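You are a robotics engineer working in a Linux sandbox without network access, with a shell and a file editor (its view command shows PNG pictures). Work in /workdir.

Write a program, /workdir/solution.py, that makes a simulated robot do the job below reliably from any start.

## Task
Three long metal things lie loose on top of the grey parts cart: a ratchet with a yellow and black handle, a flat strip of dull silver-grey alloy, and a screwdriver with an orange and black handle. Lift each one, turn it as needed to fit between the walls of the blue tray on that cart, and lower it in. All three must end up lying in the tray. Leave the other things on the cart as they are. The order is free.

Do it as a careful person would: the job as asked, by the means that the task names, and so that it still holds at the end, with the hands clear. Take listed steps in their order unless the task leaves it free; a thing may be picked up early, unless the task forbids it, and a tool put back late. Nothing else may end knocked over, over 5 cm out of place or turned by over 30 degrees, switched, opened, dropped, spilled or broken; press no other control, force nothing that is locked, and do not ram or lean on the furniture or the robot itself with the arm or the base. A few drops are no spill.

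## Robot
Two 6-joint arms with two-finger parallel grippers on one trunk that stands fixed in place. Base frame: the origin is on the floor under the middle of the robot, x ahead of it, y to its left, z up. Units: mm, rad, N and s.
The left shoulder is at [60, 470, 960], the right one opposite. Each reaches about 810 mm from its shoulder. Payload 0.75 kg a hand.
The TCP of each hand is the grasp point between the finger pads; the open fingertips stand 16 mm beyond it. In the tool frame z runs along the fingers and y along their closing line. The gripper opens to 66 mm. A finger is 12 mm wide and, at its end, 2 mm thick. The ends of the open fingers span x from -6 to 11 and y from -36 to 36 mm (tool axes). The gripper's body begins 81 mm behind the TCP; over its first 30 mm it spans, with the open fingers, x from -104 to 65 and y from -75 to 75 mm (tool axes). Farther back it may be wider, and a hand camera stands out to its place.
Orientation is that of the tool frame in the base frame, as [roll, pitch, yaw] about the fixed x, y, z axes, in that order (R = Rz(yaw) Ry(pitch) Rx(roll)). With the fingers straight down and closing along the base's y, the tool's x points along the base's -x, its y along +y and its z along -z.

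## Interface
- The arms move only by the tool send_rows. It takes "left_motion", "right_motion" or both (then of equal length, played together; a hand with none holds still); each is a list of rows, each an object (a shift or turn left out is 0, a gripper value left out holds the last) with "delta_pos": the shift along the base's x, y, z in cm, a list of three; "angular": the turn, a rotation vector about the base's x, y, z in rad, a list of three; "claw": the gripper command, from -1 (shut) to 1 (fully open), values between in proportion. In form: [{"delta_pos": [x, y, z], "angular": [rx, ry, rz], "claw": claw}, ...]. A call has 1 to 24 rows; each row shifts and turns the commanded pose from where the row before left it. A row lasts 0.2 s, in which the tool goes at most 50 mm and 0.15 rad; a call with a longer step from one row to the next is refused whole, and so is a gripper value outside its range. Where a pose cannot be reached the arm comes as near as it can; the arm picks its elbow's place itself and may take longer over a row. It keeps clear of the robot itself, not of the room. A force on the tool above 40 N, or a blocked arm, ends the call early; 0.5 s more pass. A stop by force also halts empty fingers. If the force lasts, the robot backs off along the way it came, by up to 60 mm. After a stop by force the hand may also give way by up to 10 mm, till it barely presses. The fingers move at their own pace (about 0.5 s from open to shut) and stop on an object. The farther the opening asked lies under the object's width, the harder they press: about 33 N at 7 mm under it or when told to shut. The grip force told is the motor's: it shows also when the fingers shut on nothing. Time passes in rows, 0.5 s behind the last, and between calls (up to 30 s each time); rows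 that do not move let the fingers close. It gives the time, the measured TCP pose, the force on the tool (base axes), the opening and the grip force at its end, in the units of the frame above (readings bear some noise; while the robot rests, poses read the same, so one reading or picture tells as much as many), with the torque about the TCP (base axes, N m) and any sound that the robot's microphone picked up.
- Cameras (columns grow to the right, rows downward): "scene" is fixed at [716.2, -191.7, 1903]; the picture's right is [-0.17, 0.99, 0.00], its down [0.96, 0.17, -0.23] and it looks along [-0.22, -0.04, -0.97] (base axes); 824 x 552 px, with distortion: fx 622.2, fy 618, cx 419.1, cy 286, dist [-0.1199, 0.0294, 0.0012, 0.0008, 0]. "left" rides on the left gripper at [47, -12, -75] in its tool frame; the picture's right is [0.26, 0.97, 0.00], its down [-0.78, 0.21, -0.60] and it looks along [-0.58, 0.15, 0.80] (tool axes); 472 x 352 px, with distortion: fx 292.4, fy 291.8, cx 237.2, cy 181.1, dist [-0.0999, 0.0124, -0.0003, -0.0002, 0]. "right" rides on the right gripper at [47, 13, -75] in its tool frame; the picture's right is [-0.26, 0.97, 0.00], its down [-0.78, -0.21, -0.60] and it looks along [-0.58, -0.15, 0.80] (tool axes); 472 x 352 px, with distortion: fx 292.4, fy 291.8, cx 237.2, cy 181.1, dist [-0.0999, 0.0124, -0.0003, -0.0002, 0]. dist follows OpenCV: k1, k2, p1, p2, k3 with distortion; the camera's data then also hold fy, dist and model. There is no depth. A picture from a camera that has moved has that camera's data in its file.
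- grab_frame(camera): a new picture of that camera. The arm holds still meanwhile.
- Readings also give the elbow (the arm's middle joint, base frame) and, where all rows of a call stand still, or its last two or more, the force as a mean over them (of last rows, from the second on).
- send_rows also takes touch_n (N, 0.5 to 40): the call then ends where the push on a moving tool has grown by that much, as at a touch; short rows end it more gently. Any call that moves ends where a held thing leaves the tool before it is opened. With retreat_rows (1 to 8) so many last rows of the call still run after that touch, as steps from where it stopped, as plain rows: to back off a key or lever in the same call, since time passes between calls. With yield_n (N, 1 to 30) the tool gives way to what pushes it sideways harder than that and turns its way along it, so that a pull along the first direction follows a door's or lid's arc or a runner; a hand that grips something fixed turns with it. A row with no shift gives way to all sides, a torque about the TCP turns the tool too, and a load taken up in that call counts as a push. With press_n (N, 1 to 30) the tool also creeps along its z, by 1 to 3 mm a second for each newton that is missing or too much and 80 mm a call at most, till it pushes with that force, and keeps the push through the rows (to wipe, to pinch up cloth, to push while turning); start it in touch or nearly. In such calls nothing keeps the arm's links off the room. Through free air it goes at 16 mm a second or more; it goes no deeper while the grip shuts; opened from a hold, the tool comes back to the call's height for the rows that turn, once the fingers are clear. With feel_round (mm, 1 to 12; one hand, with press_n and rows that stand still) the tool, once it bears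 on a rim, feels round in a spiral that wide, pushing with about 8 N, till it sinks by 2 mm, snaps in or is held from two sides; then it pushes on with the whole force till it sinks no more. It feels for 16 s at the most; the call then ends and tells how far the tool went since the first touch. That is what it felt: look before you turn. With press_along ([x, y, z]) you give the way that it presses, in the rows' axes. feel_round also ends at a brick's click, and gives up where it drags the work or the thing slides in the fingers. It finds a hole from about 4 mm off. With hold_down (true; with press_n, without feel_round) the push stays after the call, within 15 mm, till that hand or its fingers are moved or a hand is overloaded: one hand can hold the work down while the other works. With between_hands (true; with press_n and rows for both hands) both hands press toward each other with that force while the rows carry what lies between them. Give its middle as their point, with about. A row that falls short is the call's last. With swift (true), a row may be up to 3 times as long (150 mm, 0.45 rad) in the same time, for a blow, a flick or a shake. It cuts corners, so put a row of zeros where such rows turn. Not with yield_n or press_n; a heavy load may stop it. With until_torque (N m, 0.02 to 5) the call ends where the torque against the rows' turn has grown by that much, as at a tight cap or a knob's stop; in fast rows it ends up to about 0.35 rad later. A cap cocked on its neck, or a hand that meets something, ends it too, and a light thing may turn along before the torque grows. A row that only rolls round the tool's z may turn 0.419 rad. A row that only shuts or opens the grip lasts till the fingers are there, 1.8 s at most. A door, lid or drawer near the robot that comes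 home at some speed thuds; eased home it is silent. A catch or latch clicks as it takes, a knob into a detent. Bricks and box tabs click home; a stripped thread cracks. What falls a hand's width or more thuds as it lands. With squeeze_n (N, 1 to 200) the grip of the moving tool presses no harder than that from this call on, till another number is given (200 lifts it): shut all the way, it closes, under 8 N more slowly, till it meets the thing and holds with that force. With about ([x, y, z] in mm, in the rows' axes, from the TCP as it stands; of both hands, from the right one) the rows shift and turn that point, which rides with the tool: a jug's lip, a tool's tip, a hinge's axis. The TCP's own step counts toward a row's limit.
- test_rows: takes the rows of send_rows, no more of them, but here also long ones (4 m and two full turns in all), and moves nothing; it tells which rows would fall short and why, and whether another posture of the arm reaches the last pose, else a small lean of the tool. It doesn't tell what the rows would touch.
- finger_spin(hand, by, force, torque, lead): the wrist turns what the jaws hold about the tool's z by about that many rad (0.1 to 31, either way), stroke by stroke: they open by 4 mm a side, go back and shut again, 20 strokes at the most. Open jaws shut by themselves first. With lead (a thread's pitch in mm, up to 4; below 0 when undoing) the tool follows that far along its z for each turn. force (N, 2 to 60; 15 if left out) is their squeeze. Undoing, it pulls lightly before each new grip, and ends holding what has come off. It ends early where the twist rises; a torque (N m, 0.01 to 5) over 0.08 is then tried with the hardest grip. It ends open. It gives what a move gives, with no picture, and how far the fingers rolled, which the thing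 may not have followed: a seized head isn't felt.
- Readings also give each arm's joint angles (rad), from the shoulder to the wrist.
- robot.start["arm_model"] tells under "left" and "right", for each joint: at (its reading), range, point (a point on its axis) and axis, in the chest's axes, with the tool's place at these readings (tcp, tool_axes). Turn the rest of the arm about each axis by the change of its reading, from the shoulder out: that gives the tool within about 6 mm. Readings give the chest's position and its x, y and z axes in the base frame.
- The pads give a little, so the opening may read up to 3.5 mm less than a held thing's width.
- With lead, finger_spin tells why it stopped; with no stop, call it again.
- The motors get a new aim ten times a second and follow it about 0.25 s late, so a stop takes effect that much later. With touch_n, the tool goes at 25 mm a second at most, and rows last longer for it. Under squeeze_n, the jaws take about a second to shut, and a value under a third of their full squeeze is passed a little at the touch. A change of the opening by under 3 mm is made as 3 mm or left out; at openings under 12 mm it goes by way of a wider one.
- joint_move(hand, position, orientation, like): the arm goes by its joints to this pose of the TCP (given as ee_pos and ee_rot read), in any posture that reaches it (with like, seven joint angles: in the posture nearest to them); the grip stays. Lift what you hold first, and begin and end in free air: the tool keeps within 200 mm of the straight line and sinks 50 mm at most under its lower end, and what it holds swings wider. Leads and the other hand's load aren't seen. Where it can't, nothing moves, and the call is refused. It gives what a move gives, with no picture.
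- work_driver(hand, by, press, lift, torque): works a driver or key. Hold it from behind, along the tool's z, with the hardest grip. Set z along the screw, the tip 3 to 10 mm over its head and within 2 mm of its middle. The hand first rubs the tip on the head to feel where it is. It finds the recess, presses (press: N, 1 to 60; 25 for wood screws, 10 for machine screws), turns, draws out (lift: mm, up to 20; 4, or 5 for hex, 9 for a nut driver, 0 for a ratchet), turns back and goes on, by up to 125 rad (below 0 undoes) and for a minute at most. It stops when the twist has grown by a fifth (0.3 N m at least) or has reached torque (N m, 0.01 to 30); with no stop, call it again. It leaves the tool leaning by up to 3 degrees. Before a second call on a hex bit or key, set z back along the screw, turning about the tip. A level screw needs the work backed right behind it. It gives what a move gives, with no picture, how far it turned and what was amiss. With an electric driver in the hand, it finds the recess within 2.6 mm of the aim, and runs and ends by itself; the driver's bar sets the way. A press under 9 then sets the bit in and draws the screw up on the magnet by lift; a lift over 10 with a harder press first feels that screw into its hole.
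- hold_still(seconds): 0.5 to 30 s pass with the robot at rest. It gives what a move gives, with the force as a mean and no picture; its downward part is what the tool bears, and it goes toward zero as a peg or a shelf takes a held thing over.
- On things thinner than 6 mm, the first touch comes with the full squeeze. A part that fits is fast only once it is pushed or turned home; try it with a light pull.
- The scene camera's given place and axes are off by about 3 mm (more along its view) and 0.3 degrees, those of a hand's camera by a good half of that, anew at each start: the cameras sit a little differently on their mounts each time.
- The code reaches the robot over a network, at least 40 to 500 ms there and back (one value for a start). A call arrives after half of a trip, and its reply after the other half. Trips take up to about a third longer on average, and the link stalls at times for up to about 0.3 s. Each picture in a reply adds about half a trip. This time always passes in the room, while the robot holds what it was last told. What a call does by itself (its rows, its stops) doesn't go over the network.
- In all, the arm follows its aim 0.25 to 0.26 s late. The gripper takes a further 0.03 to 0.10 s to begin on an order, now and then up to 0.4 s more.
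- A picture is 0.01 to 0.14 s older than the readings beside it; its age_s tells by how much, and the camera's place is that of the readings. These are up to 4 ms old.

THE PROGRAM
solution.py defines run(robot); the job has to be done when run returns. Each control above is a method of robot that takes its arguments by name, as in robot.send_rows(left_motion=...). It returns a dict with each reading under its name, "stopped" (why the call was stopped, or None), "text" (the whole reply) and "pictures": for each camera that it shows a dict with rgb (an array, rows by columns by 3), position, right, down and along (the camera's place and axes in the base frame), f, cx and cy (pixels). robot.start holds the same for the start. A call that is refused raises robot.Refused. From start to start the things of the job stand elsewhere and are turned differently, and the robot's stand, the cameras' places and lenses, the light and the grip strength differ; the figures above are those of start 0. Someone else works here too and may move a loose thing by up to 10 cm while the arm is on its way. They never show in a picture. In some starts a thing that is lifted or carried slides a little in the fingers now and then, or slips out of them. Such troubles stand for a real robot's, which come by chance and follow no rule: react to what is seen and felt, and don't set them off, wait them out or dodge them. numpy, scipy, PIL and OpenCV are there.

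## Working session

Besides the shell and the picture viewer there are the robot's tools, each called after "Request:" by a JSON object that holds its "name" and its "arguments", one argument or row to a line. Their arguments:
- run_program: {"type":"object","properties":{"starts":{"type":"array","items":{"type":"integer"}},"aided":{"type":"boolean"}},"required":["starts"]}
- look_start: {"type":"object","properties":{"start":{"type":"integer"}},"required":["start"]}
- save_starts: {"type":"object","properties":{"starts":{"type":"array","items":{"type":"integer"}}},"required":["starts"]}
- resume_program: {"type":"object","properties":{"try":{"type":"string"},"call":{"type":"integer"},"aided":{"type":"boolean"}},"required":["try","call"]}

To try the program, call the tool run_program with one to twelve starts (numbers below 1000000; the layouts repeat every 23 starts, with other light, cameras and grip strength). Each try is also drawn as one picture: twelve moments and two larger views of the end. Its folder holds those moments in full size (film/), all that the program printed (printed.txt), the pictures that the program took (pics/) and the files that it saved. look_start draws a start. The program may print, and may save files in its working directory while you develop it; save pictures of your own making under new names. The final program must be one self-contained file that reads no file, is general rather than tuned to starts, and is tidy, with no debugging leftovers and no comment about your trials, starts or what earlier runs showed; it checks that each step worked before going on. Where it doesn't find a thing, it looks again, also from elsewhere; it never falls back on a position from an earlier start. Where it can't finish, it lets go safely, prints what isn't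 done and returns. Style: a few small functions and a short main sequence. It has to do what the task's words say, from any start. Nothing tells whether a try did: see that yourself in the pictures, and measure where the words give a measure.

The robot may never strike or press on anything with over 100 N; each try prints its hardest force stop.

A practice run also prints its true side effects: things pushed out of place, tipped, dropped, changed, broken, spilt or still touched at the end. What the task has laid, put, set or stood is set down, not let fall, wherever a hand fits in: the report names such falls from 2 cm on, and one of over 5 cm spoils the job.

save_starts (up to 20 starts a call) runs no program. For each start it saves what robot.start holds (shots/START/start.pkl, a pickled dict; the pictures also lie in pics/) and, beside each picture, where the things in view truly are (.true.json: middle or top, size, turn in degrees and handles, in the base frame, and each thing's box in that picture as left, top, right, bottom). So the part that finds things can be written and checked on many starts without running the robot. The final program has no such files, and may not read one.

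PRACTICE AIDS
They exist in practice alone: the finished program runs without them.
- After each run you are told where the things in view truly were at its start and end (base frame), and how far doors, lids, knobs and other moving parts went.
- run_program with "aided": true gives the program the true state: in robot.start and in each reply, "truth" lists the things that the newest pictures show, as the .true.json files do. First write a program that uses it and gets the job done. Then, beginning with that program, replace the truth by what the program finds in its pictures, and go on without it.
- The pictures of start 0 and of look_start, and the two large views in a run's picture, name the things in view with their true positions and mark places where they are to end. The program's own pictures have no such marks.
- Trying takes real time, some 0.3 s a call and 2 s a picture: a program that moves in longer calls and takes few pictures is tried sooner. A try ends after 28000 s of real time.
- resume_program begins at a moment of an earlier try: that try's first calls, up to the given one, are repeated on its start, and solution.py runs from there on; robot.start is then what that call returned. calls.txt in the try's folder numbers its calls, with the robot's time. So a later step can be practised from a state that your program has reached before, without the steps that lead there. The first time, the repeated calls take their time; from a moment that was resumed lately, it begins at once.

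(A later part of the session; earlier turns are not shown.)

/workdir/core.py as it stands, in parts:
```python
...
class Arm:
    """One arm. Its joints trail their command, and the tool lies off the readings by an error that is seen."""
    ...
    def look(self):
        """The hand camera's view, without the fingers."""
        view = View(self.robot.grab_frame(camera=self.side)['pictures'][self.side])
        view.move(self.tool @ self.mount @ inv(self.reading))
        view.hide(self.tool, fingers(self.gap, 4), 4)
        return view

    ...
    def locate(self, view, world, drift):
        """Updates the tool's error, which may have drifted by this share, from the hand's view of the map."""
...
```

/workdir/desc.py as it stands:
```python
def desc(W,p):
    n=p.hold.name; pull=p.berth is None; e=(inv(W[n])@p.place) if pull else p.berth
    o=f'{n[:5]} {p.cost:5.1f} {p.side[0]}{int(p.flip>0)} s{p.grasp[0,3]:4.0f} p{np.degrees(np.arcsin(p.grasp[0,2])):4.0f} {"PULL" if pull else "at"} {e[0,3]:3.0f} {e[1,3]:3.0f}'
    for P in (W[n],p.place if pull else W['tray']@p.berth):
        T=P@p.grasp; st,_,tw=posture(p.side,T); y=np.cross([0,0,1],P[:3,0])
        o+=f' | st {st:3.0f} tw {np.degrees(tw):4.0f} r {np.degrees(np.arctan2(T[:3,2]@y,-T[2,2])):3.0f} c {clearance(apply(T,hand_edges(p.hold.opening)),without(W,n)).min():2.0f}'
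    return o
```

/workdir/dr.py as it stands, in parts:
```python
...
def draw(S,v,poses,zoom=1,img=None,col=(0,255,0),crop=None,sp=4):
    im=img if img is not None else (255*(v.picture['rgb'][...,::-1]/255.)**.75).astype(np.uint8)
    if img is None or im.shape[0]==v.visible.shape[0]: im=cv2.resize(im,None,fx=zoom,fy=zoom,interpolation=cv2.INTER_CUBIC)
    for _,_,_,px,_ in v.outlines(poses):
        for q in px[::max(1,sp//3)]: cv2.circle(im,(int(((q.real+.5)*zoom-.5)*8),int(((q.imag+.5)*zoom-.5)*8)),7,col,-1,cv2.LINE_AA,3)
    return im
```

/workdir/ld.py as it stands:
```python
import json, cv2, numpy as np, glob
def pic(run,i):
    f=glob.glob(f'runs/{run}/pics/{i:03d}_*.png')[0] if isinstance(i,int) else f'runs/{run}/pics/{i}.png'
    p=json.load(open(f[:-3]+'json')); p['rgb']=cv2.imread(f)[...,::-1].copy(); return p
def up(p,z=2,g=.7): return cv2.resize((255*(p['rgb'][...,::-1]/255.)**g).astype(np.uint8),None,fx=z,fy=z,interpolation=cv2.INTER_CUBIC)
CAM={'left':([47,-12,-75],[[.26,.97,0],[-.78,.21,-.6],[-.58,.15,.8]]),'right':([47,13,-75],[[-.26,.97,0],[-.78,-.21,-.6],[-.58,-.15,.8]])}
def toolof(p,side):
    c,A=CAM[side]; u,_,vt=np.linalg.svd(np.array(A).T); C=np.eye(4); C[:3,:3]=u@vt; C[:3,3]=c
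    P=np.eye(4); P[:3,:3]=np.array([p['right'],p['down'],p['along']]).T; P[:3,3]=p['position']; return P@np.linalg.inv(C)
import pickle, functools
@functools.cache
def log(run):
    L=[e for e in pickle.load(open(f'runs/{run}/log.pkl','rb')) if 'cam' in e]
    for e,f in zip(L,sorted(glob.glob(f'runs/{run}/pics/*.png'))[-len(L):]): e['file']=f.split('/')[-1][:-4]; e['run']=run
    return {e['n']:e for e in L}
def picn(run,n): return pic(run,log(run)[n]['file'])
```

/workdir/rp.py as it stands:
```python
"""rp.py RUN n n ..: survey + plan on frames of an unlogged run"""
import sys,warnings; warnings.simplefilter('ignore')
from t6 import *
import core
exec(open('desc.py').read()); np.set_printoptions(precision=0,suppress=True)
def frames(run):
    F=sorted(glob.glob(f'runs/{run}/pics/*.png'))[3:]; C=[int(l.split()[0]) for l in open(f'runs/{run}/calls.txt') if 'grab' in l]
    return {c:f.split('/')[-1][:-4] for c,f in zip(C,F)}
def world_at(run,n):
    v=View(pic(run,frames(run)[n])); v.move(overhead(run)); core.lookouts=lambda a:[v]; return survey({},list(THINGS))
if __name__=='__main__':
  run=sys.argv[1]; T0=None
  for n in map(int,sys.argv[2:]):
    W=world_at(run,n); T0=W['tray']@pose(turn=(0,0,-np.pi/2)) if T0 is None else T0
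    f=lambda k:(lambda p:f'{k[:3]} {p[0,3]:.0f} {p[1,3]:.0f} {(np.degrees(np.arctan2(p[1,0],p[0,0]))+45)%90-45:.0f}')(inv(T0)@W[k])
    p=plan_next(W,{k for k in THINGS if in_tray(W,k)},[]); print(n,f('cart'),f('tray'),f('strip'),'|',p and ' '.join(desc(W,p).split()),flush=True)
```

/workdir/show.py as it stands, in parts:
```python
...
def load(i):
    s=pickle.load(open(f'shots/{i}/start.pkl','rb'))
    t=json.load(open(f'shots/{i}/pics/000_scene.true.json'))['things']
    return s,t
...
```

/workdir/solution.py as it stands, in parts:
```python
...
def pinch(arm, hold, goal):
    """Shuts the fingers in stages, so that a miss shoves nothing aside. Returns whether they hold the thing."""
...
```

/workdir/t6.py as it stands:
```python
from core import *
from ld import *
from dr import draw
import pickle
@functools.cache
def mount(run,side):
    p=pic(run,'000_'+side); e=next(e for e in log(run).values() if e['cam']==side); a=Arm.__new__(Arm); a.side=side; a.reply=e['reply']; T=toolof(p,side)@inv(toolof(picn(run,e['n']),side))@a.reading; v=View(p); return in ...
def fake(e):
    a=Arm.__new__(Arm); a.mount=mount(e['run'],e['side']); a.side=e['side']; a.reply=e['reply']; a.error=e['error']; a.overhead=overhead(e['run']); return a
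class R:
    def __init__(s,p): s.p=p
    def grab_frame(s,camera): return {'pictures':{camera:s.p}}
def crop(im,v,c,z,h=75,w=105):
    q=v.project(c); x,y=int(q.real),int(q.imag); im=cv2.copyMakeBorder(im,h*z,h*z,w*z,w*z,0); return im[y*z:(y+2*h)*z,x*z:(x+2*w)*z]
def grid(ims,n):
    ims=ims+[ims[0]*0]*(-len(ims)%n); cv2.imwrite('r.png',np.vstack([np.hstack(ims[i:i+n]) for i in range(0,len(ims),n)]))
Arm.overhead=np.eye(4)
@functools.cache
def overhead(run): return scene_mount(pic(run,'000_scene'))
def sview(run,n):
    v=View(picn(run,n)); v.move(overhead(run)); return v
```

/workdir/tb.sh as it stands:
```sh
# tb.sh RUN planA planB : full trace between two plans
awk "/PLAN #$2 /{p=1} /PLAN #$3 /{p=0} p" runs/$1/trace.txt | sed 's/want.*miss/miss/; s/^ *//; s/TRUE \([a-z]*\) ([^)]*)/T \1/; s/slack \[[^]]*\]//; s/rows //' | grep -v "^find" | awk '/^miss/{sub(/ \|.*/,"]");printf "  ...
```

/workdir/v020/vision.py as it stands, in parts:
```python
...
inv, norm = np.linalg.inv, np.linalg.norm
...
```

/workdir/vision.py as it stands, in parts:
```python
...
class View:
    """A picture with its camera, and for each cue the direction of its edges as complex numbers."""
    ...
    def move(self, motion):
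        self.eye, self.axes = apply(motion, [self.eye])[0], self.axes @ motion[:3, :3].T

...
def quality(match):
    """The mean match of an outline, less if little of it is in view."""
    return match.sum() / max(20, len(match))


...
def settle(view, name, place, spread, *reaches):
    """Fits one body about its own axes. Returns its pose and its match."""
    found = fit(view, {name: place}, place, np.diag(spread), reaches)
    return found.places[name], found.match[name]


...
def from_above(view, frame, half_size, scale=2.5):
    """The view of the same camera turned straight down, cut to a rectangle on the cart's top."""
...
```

```bash
cd /workdir && export OMP_NUM_THREADS=1; python - <<'E'
import glob,pickle,numpy as np
for g in ('022','025','032','033'):
    o=[]
    for d in sorted(glob.glob(f'runs/{g}_*')):
        L=[e for e in pickle.load(open(d+'/log.pkl','rb')) if e.get('cam') and e['stage']=='put']
        o.append(round(float(np.median([e['reply'][e['side']+'_finger_force'] for e in L if e['plan'][0][0]=='ratchet']))))
    print(g,o)
E
grep -n "def toolof" -A4 ld.py | cut -c1-200; cat > x2.py <<'E'
from rp import *
run='037_start318'; F=frames(run); ims=[]
p0=pic(run,'000_right'); T=toolof(p0,'right'); M=inv(settle(View(p0),'fingertips',T,(2,2,2,0,0,0),25)[0])@T
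for s,n in ((81,85),(89,94),(185,189),(193,198)):
    W=world_at(run,s); p=pic(run,F[n]); T=toolof(p,'right')
    a=Arm.__new__(Arm); a.side='right'; a.mount=M; a.error=np.zeros(6); a.spread=np.zeros((6,6)); a.robot=R(p)
    a.reply={'right_ee_pos':T[:3,3],'right_ee_rot':Rotation.from_matrix(T[:3,:3]).as_euler('xyz'),'right_finger_gap':28}
    v=a.look(); P,m=a.locate(v,W,1); print(n,a.error[:3],np.degrees(a.error[3:]),{k[:3]:(round(float(quality(x)),2),len(x)) for k,x in m.items()})
    ims.append(cv2.resize(draw(None,v,P,2),(496,370),interpolation=cv2.INTER_AREA))
grid(ims,2)
E
python x2.py
```

```text
022 [32, 33, 30, 24, 22, 22, 26, 22, 33, 28, 27, 33]
025 [33, 22, 33, 33, 22, 33, 33, 33, 24, 33, 33, 32]
032 [33, 25, 21, 31, 26, 30, 25, 19, 31, 31, 29, 28]
033 [33, 32]
7:def toolof(p,side):
8-    c,A=CAM[side]; u,_,vt=np.linalg.svd(np.array(A).T); C=np.eye(4); C[:3,:3]=u@vt; C[:3,3]=c
9-    P=np.eye(4); P[:3,:3]=np.array([p['right'],p['down'],p['along']]).T; P[:3,3]=p['position']; return P@np.linalg.inv(C)
10-import pickle, functools
11-@functools.cache
85 [ 8. -9.  4.] [ 2.  2. -4.] {'car': (0.5, 39), 'tra': (0.79, 78), 'str': (0.0, 0), 'rat': (0.14, 28), 'scr': (0.26, 29)}
94 [ 12. -20.   5.] [ 3.  3. -6.] {'car': (0.32, 67), 'tra': (0.83, 206), 'str': (0.94, 75), 'rat': (0.56, 42), 'scr': (0.06, 26)}
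189 [  3. -12.   3.] [ 4.  2. -6.] {'car': (0.78, 37), 'tra': (0.85, 72), 'str': (0.84, 29), 'rat': (0.15, 29), 'scr': (0.18, 36)}
198 [ 12. -22.   5.] [ 3.  3. -6.] {'car': (0.35, 64), 'tra': (0.83, 245), 'str': (0.92, 77), 'rat': (0.75, 41), 'scr': (0.11, 27)}
```

View /workdir/r.png

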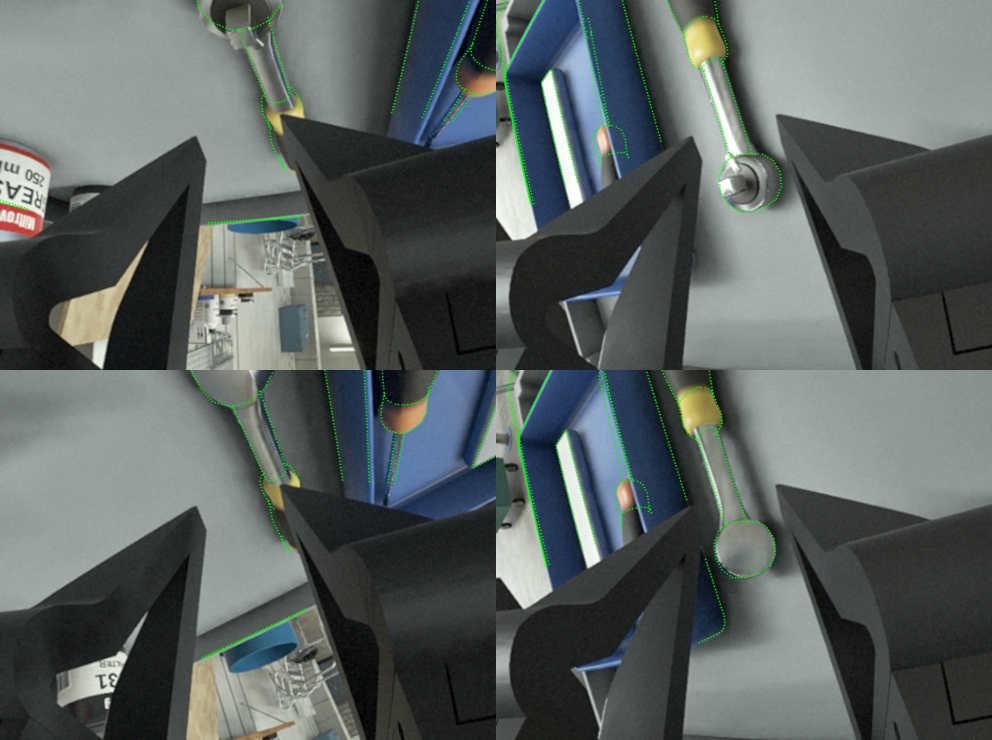

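```bash
cd /workdir && export OMP_NUM_THREADS=1; python - <<'E'
from rp import *
import re
for d in sorted(glob.glob('runs/03[67]_*')):
    run=d[5:]; F=frames(run); T={int(l.split()[0]):float(l.split()[1]) for l in open(d+'/calls.txt') if l[0].isdigit()}
    s=' '+''.join('.' if n not in F else 'S' if 'scene' in F[n] else 'h' for n in range(1,max(F)+1))
    i=s.index('S')+1; out=[]; D=r'\.+hS?\.+hS?\.+hS\.+hS?\.+'
    while i<len(s):
        if m:=re.match(D+r'S\.+S(\.+hS){3}\.+S',s[i:]): out.append('put')
        elif (m:=re.match(D+r'S\.{1,4}S\.+S',s[i:])): out.append('LOST-IN-SWING')
        elif m:=re.match('('+D+r'S)(\.+)S',s[i:]):
            k=i+len(m[1]); dt=[T[k+j]-T[k+j-1] for j in range(len(m[2]))]
            out.append('after-pinch['+' '.join(f'{x:.1f}' for x in dt)+']')
        elif m:=re.match(D+'S',s[i:]): out.append('missed-pinch/late-abort')
        elif m:=re.match(r'(\.+hS?)*\.+S',s[i:]): out.append('backed-off')
        else: out.append('?'+s[i:]); break
        i+=m.end()
    if out!=['put']*3: print(run[9:],' '.join(out))
E
cmp solution.py v036/solution.py && echo same; sed -n '/^# -* the job/,$p' solution.py | sed -n '/^def pinch/,/^def grasp_seen/p;/^def carry_out/,$p'; grep -nE "#" solution.py | grep -iE "trial|start [0-9]|run [0-9]|debug|lab|todo"
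```

```text
305 put backed-off put put
306 backed-off after-pinch[2.9 5.7 2.2 1.7 1.4 4.1 5.6] put put after-pinch[5.2 1.4 3.1 4.5] after-pinch[5.2 1.5 3.2 4.5] after-pinch[4.5 1.5 2.6 4.5] put
307 backed-off put after-pinch[6.2 1.8 3.8 4.7] put put
308 put after-pinch[5.2 1.8 3.5 4.0] put put
309 LOST-IN-SWING put put put
310 put after-pinch[6.7 1.0 3.4 4.4] put after-pinch[5.6 2.0 2.7 4.5] put
312 put after-pinch[3.4 3.2 1.6 1.5 3.4 5.2] put backed-off put
315 put after-pinch[3.3 1.0 2.8 3.6] after-pinch[3.2 1.2 2.6 3.6] put put
317 backed-off after-pinch[2.9 1.4 1.2 1.8 2.9 4.5] put put put
318 put put backed-off after-pinch[6.5 1.2 3.4 5.3 1.8] after-pinch[2.8 2.8 4.8] missed-pinch/late-abort after-pinch[2.7 2.9 5.0] backed-off put
319 backed-off put put put
320 backed-off after-pinch[2.5 1.8 1.1 1.8 3.2 4.2] put after-pinch[4.6 1.4 3.4 4.8] put after-pinch[7.6 1.8 1.0] backed-off put
321 after-pinch[5.3 1.8 3.2 4.7] put put put
322 backed-off after-pinch[2.5 4.5 1.5 1.8 3.7 4.8] put put put
same
def pinch(arm, hold, goal):
    """Shuts the fingers in stages, so that a miss shoves nothing aside. Returns whether they hold the thing."""
    # A rolled hand rests on its lower finger and has to follow it down as it shuts.
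    for sink, gap in ((0, hold.width + 3), (2 + 8 * abs(goal[2, 1]), max(hold.width - 9, 0))):
        if not arm.steer(raised(goal, -sink)) or offset(goal, arm.tool)[2] > 10:
            return False
        arm.grip(gap)
    if arm.gap < gap + 2:
        return False
    arm.grip(0)
    return arm.gap > 0.4 * hold.width


def pull(arm, start, motion, height):
    """Draws a thing over the cart's top, with the tool this far above its place at the thing."""
    drawn = arm.steer(raised(start, height)) and arm.steer(raised(motion @ start, height))
    return arm.steer(raised(arm.tool, -height)) and drawn


def grasp_seen(view, tool, plan):
def carry_out(arm, world, plan):
    """Returns whether the plan worked. A thing that does not go into the tray is laid back where it was."""
    name, goal = plan.hold.name, descend(arm, world, plan)
    if goal is None or plan.hold.width and not pinch(arm, plan.hold, goal) or disturbed(arm, world, name):
        return False
    origin, error = arm.tool, arm.error
    if plan.berth is None:
        return pull(arm, goal, plan.place @ inv(world[name]), 12 if plan.hold.width else -PRESS)
    if put(arm, world, plan):
        return True
    if arm.gap > 4:
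        arm.centre(raised(arm.tool, origin[2, 3] + CARRY - arm.tool[2, 3]))
        arm.error = error
        arm.steer(raised(origin, CARRY), 25)
        arm.steer(origin)
    return False


def run(robot):
    """Plans and moves one thing at a time, and maps the cart anew after each, until all lie in the tray."""
    overhead = scene_mount(robot.start['pictures']['scene'])
    arms = {side: Arm(robot, side, overhead) for side in SHOULDERS}
    order, done, failed = list(THINGS), set(), []
    for arm in arms.values():
        arm.park()
    world = survey(arms, order)
    for _ in range(MAX_ATTEMPTS):
        plan = plan_next(world, done, failed)
        if plan is None:
            break
        if not carry_out(arms[plan.side], world, plan):
            failed.append(plan)
        elif plan.berth is not None:
            done.add(plan.hold.name)
        withdraw(arms[plan.side])
        order.sort(key=lambda name: name == plan.hold.name)
        world = survey(arms, order)
        done = {name for name in done if in_tray(world, name) and lift_of(world, name) < TRAY_FLOOR + 3}
    for name in THINGS:
        if name not in done:
            print(f"Not done: the {name} was not {'laid down in the tray' if name in world else 'found'}.")
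```

```bash
cd /workdir && export OMP_NUM_THREADS=1
sh tb.sh 033_start194 3 999 | grep -B5 "left the" | grep -E "^#" | cut -c1-90; python - <<'E'
from rp import *
for run,a,b in (('036_start308',1,30),('037_start321',1,32),('037_start320',154,200),('036_start310',44,70)):
    F=frames(run); print(run,' '.join(f"{n}{'S' if 'scene' in F[n] else 'h'}" for n in range(a,b) if n in F))
E
cat > solution.py <<'E'
def run(robot):
    s = robot.start
    print(s.get('stopped'), [(k, s[k]) for k in s if k.endswith(('ee_pos', 'finger_gap', 'finger_force'))])
E
```

```text
#20 l 2 z 19.6 F [-28.7 9.8 4.5] gap 31.6 st 575 
#21 l 2 z 19.6 F [-28.2 10. 4.9] gap 31.6 st 575 
#23 l 16 z 111.0 F [-2.5 1.2 -7.7] gap 23.2 st 582 miss [4.0 -1.5 -4.6]
#24 l 2 z 115.6 F [-21.6 8.9 -2. ] gap 0.0 st 581 stopped in row 1 (left hand): the held t
#63 l 1 z 21.5 F [20.3 -9. 11.7] gap 33.5 st 573 miss [1.7 -0.8 4.4]
#64 l 2 z 21.2 F [17.4 -7.2 11.9] gap 32.4 st 573 
#65 l 2 z 21.2 F [17.7 -7.2 11.1] gap 32.4 st 573 
#67 l 17 z 100.3 F [-10.7 4.3 -2.4] gap 0.0 st 579 stopped in row 16 (left hand): the held
#155 r 2 z 21.4 F [-12.5 -20.8 2.3] gap 34.8 st 536 miss [-0.1 0.3 1.8]
#156 r 2 z 21.3 F [-12.1 -21. 2.3] gap 31.3 st 537 
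#157 r 2 z 21.3 F [-12. -21.1 1.7] gap 31.3 st 537 
#159 r 20 z 52.2 F [ 0.1 -1.5 0.3] gap 0.0 st 541 stopped in row 7 (right hand): the held 
036_start308 3S 8h 10h 12h 13S 15h 16S 23S 27S 29h
037_start321 3S 7h 9h 13h 14S 17h 24S 29S
037_start320 154S 158h 161h 164h 165S 167h 174S 178S 180h 181S 185h 186S 196S
036_start310 44S 48h 50h 52h 53S 55h 62S 67S
```

Request:
{"name": "resume_program", "arguments": {
  "try": "037_start321",
  "call": 23
}}

```text
start 321: the program ran to its end; ended at 41 s after 0 calls; force stops 0; side effects: parts cart is still touched; screwdriver is still touched; picture: runs/038_start321/film.png
truly, at the start (base frame, mm): ratchet middle [585.0, -51.0, 804.0], turned -132.0 degrees; parts tray middle [466.0, 57.0, 811.0], turned -42.0 degrees; dull alloy trim strip middle [614.0, 160.0, 795.0], turned -42.0 degrees; cross screwdriver middle [379.0, -100.0, 803.0], turned -42.0 degrees; measuring set case middle [700.0, -1059.0, 820.0], turned -132.0 degrees
truly, at the end (base frame, mm): ratchet middle [585.0, -51.0, 804.0], turned -132.0 degrees; parts tray middle [466.0, 57.0, 811.0], turned -42.0 degrees; dull alloy trim strip middle [614.0, 160.0, 795.0], turned -42.0 degrees; cross screwdriver middle [379.0, -100.0, 804.0], turned -43.0 degrees; parts cart middle [607.0, -71.0, 429.0], turned -132.0 degrees; shampoo bottle middle [691.0, -336.0, 885.0], turned -132.0 degrees
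None [('left_ee_pos', [352.7, -66.5, 802.7]), ('left_finger_gap', 30.1), ('left_finger_force', 32.9), ('right_ee_pos', [300.7, -423.9, 1065.5]), ('right_finger_gap', 66.0), ('right_finger_force', 0.1)]
```

Request:
{"name": "resume_program", "arguments": {
  "try": "037_start321",
  "call": 25
}}

```text
start 321: the program ran to its end; ended at 48 s after 0 calls; force stops 0; side effects: cross screwdriver was let fall 4 cm into its place; picture: runs/039_start321/film.png
truly, at the start (base frame, mm): ratchet middle [585.0, -51.0, 804.0], turned -132.0 degrees; parts tray middle [466.0, 57.0, 811.0], turned -42.0 degrees; dull alloy trim strip middle [614.0, 160.0, 795.0], turned -42.0 degrees; cross screwdriver middle [379.0, -100.0, 803.0], turned -42.0 degrees; measuring set case middle [700.0, -1059.0, 820.0], turned -132.0 degrees
truly, at the end (base frame, mm): ratchet middle [585.0, -51.0, 804.0], turned -132.0 degrees; parts tray middle [466.0, 57.0, 811.0], turned -42.0 degrees; dull alloy trim strip middle [614.0, 160.0, 795.0], turned -42.0 degrees; cross screwdriver middle [390.0, -68.0, 801.0], turned -39.0 degrees; shampoo bottle middle [691.0, -336.0, 885.0], turned -132.0 degrees
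stopped in row 14 (left hand): the held thing left the tool; the commanded pose is now the measured one [('left_ee_pos', [351.7, -68.9, 888.6]), ('left_finger_gap', 0.0), ('left_finger_force', 23.9), ('right_ee_pos', [300.8, -423.8, 1065.4]), ('right_finger_gap', 66.0), ('right_finger_force', 0.0)]
```

Request:
{"name": "resume_program", "arguments": {
  "try": "036_start308",
  "call": 22
}}

```text
start 308: the program ran to its end; ended at 50 s after 0 calls; force stops 0; side effects: ratchet is still touched; picture: runs/040_start308/film.png
truly, at the start (base frame, mm): ratchet middle [582.0, 28.0, 804.0], turned -132.0 degrees; parts tray middle [464.0, 136.0, 811.0], turned -42.0 degrees; dull alloy trim strip middle [612.0, 238.0, 795.0], turned -42.0 degrees; cross screwdriver middle [376.0, -21.0, 803.0], turned -42.0 degrees; shampoo bottle middle [687.0, -258.0, 885.0], turned -132.0 degrees
truly, at the end (base frame, mm): ratchet middle [590.0, 21.0, 805.0], turned -133.0 degrees; parts tray middle [467.0, 133.0, 811.0], turned -42.0 degrees; dull alloy trim strip middle [615.0, 235.0, 795.0], turned -42.0 degrees; cross screwdriver middle [378.0, -23.0, 803.0], turned -42.0 degrees; shampoo bottle middle [690.0, -261.0, 885.0], turned -132.0 degrees; parts cart middle [607.0, 5.0, 429.0], turned -132.0 degrees
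None [('left_ee_pos', [562.7, 0.0, 807.2]), ('left_finger_gap', 14.8), ('left_finger_force', 26.4), ('right_ee_pos', [299.2, -424.7, 1068.1]), ('right_finger_gap', 66.0), ('right_finger_force', 0.0)]
```

Request:
{"name": "resume_program", "arguments": {
  "try": "036_start308",
  "call": 24
}}

```text
start 308: the program ran to its end; ended at 56 s after 0 calls; force stops 0; side effects: ratchet is still touched; picture: runs/041_start308/film.png
truly, at the start (base frame, mm): ratchet middle [582.0, 28.0, 804.0], turned -132.0 degrees; parts tray middle [464.0, 136.0, 811.0], turned -42.0 degrees; dull alloy trim strip middle [612.0, 238.0, 795.0], turned -42.0 degrees; cross screwdriver middle [376.0, -21.0, 803.0], turned -42.0 degrees; shampoo bottle middle [687.0, -258.0, 885.0], turned -132.0 degrees
truly, at the end (base frame, mm): ratchet middle [586.0, 24.0, 870.0], turned -132.0 degrees; parts tray middle [467.0, 133.0, 811.0], turned -42.0 degrees; dull alloy trim strip middle [615.0, 235.0, 795.0], turned -42.0 degrees; cross screwdriver middle [378.0, -23.0, 803.0], turned -42.0 degrees; grease tin middle [770.0, -158.0, 828.0], turned -132.0 degrees; shampoo bottle middle [690.0, -261.0, 885.0], turned -132.0 degrees; parts cart middle [607.0, 5.0, 429.0], turned -132.0 degrees
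None [('left_ee_pos', [558.4, 3.3, 873.5]), ('left_finger_gap', 14.4), ('left_finger_force', 26.3), ('right_ee_pos', [299.2, -424.6, 1068.4]), ('right_finger_gap', 66.0), ('right_finger_force', 0.1)]
```

```bash
cd /workdir && export OMP_NUM_THREADS=1; cp v036/solution.py solution.py; cat > x3.py <<'E'
from rp import *
ims=[]
for run,ns in (('037_start320',(178,181,186,196,222,239)),('036_start309',(30,69))):
    F=frames(run); c=world_at(run,3)['tray']
    for n in ns:
        v=View(pic(run,F[n])); v.move(overhead(run))
        im=from_above(v,c,(250,250),1.8)[0].picture['rgb'][...,::-1].copy(); cv2.putText(im,f'{run[9:]} #{n}',(5,20),0,.6,(0,255,255),2); ims.append(im)
grid(ims,4)
E
python x3.py; sed -n '186,197p' runs/037_start320/calls.txt | tr '\n' ';'
```

```text
186 350.9 s grab_frame;187 354.0 s send_rows;188 355.4 s send_rows;189 357.7 s send_rows;190 358.9 s send_rows;191 362.1 s send_rows;192 367.7 s send_rows;193 368.9 s send_rows;194 372.5 s send_rows;195 377.7 s send_rows;196 377.9 s grab_frame;197 385.0 s send_rows;
```

View /workdir/r.png

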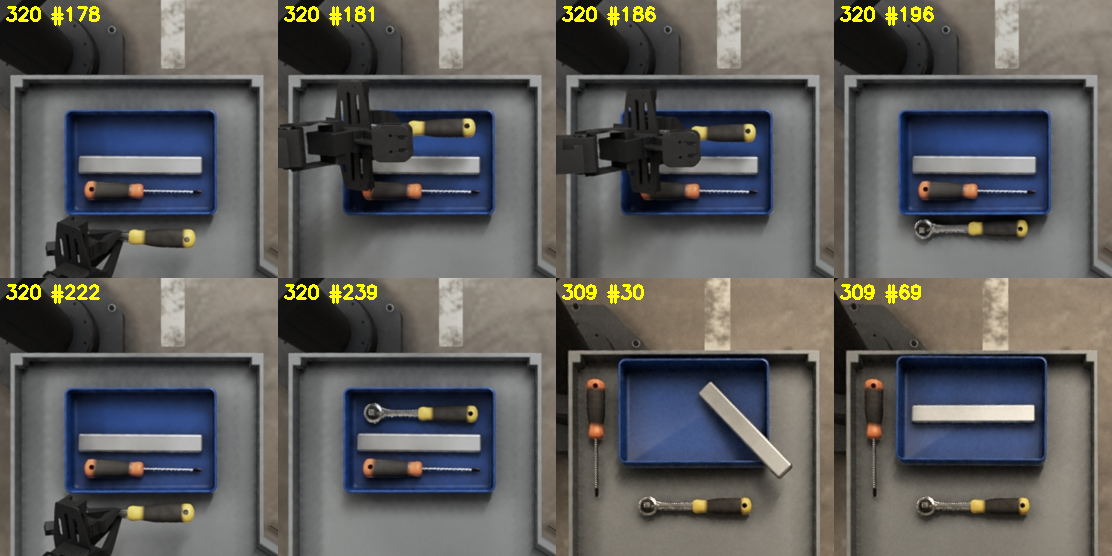

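```bash
cd /workdir && cmp solution.py v036/solution.py && echo same && python -c "import ast;ast.parse(open('solution.py').read());print('parses')" && wc -l solution.py && grep -nE "open\(|pickle|truth|imwrite|\.save\(|np\.load|json" solution.py; echo "grep done"
```

```text
same
parses
859 solution.py
grep done
```

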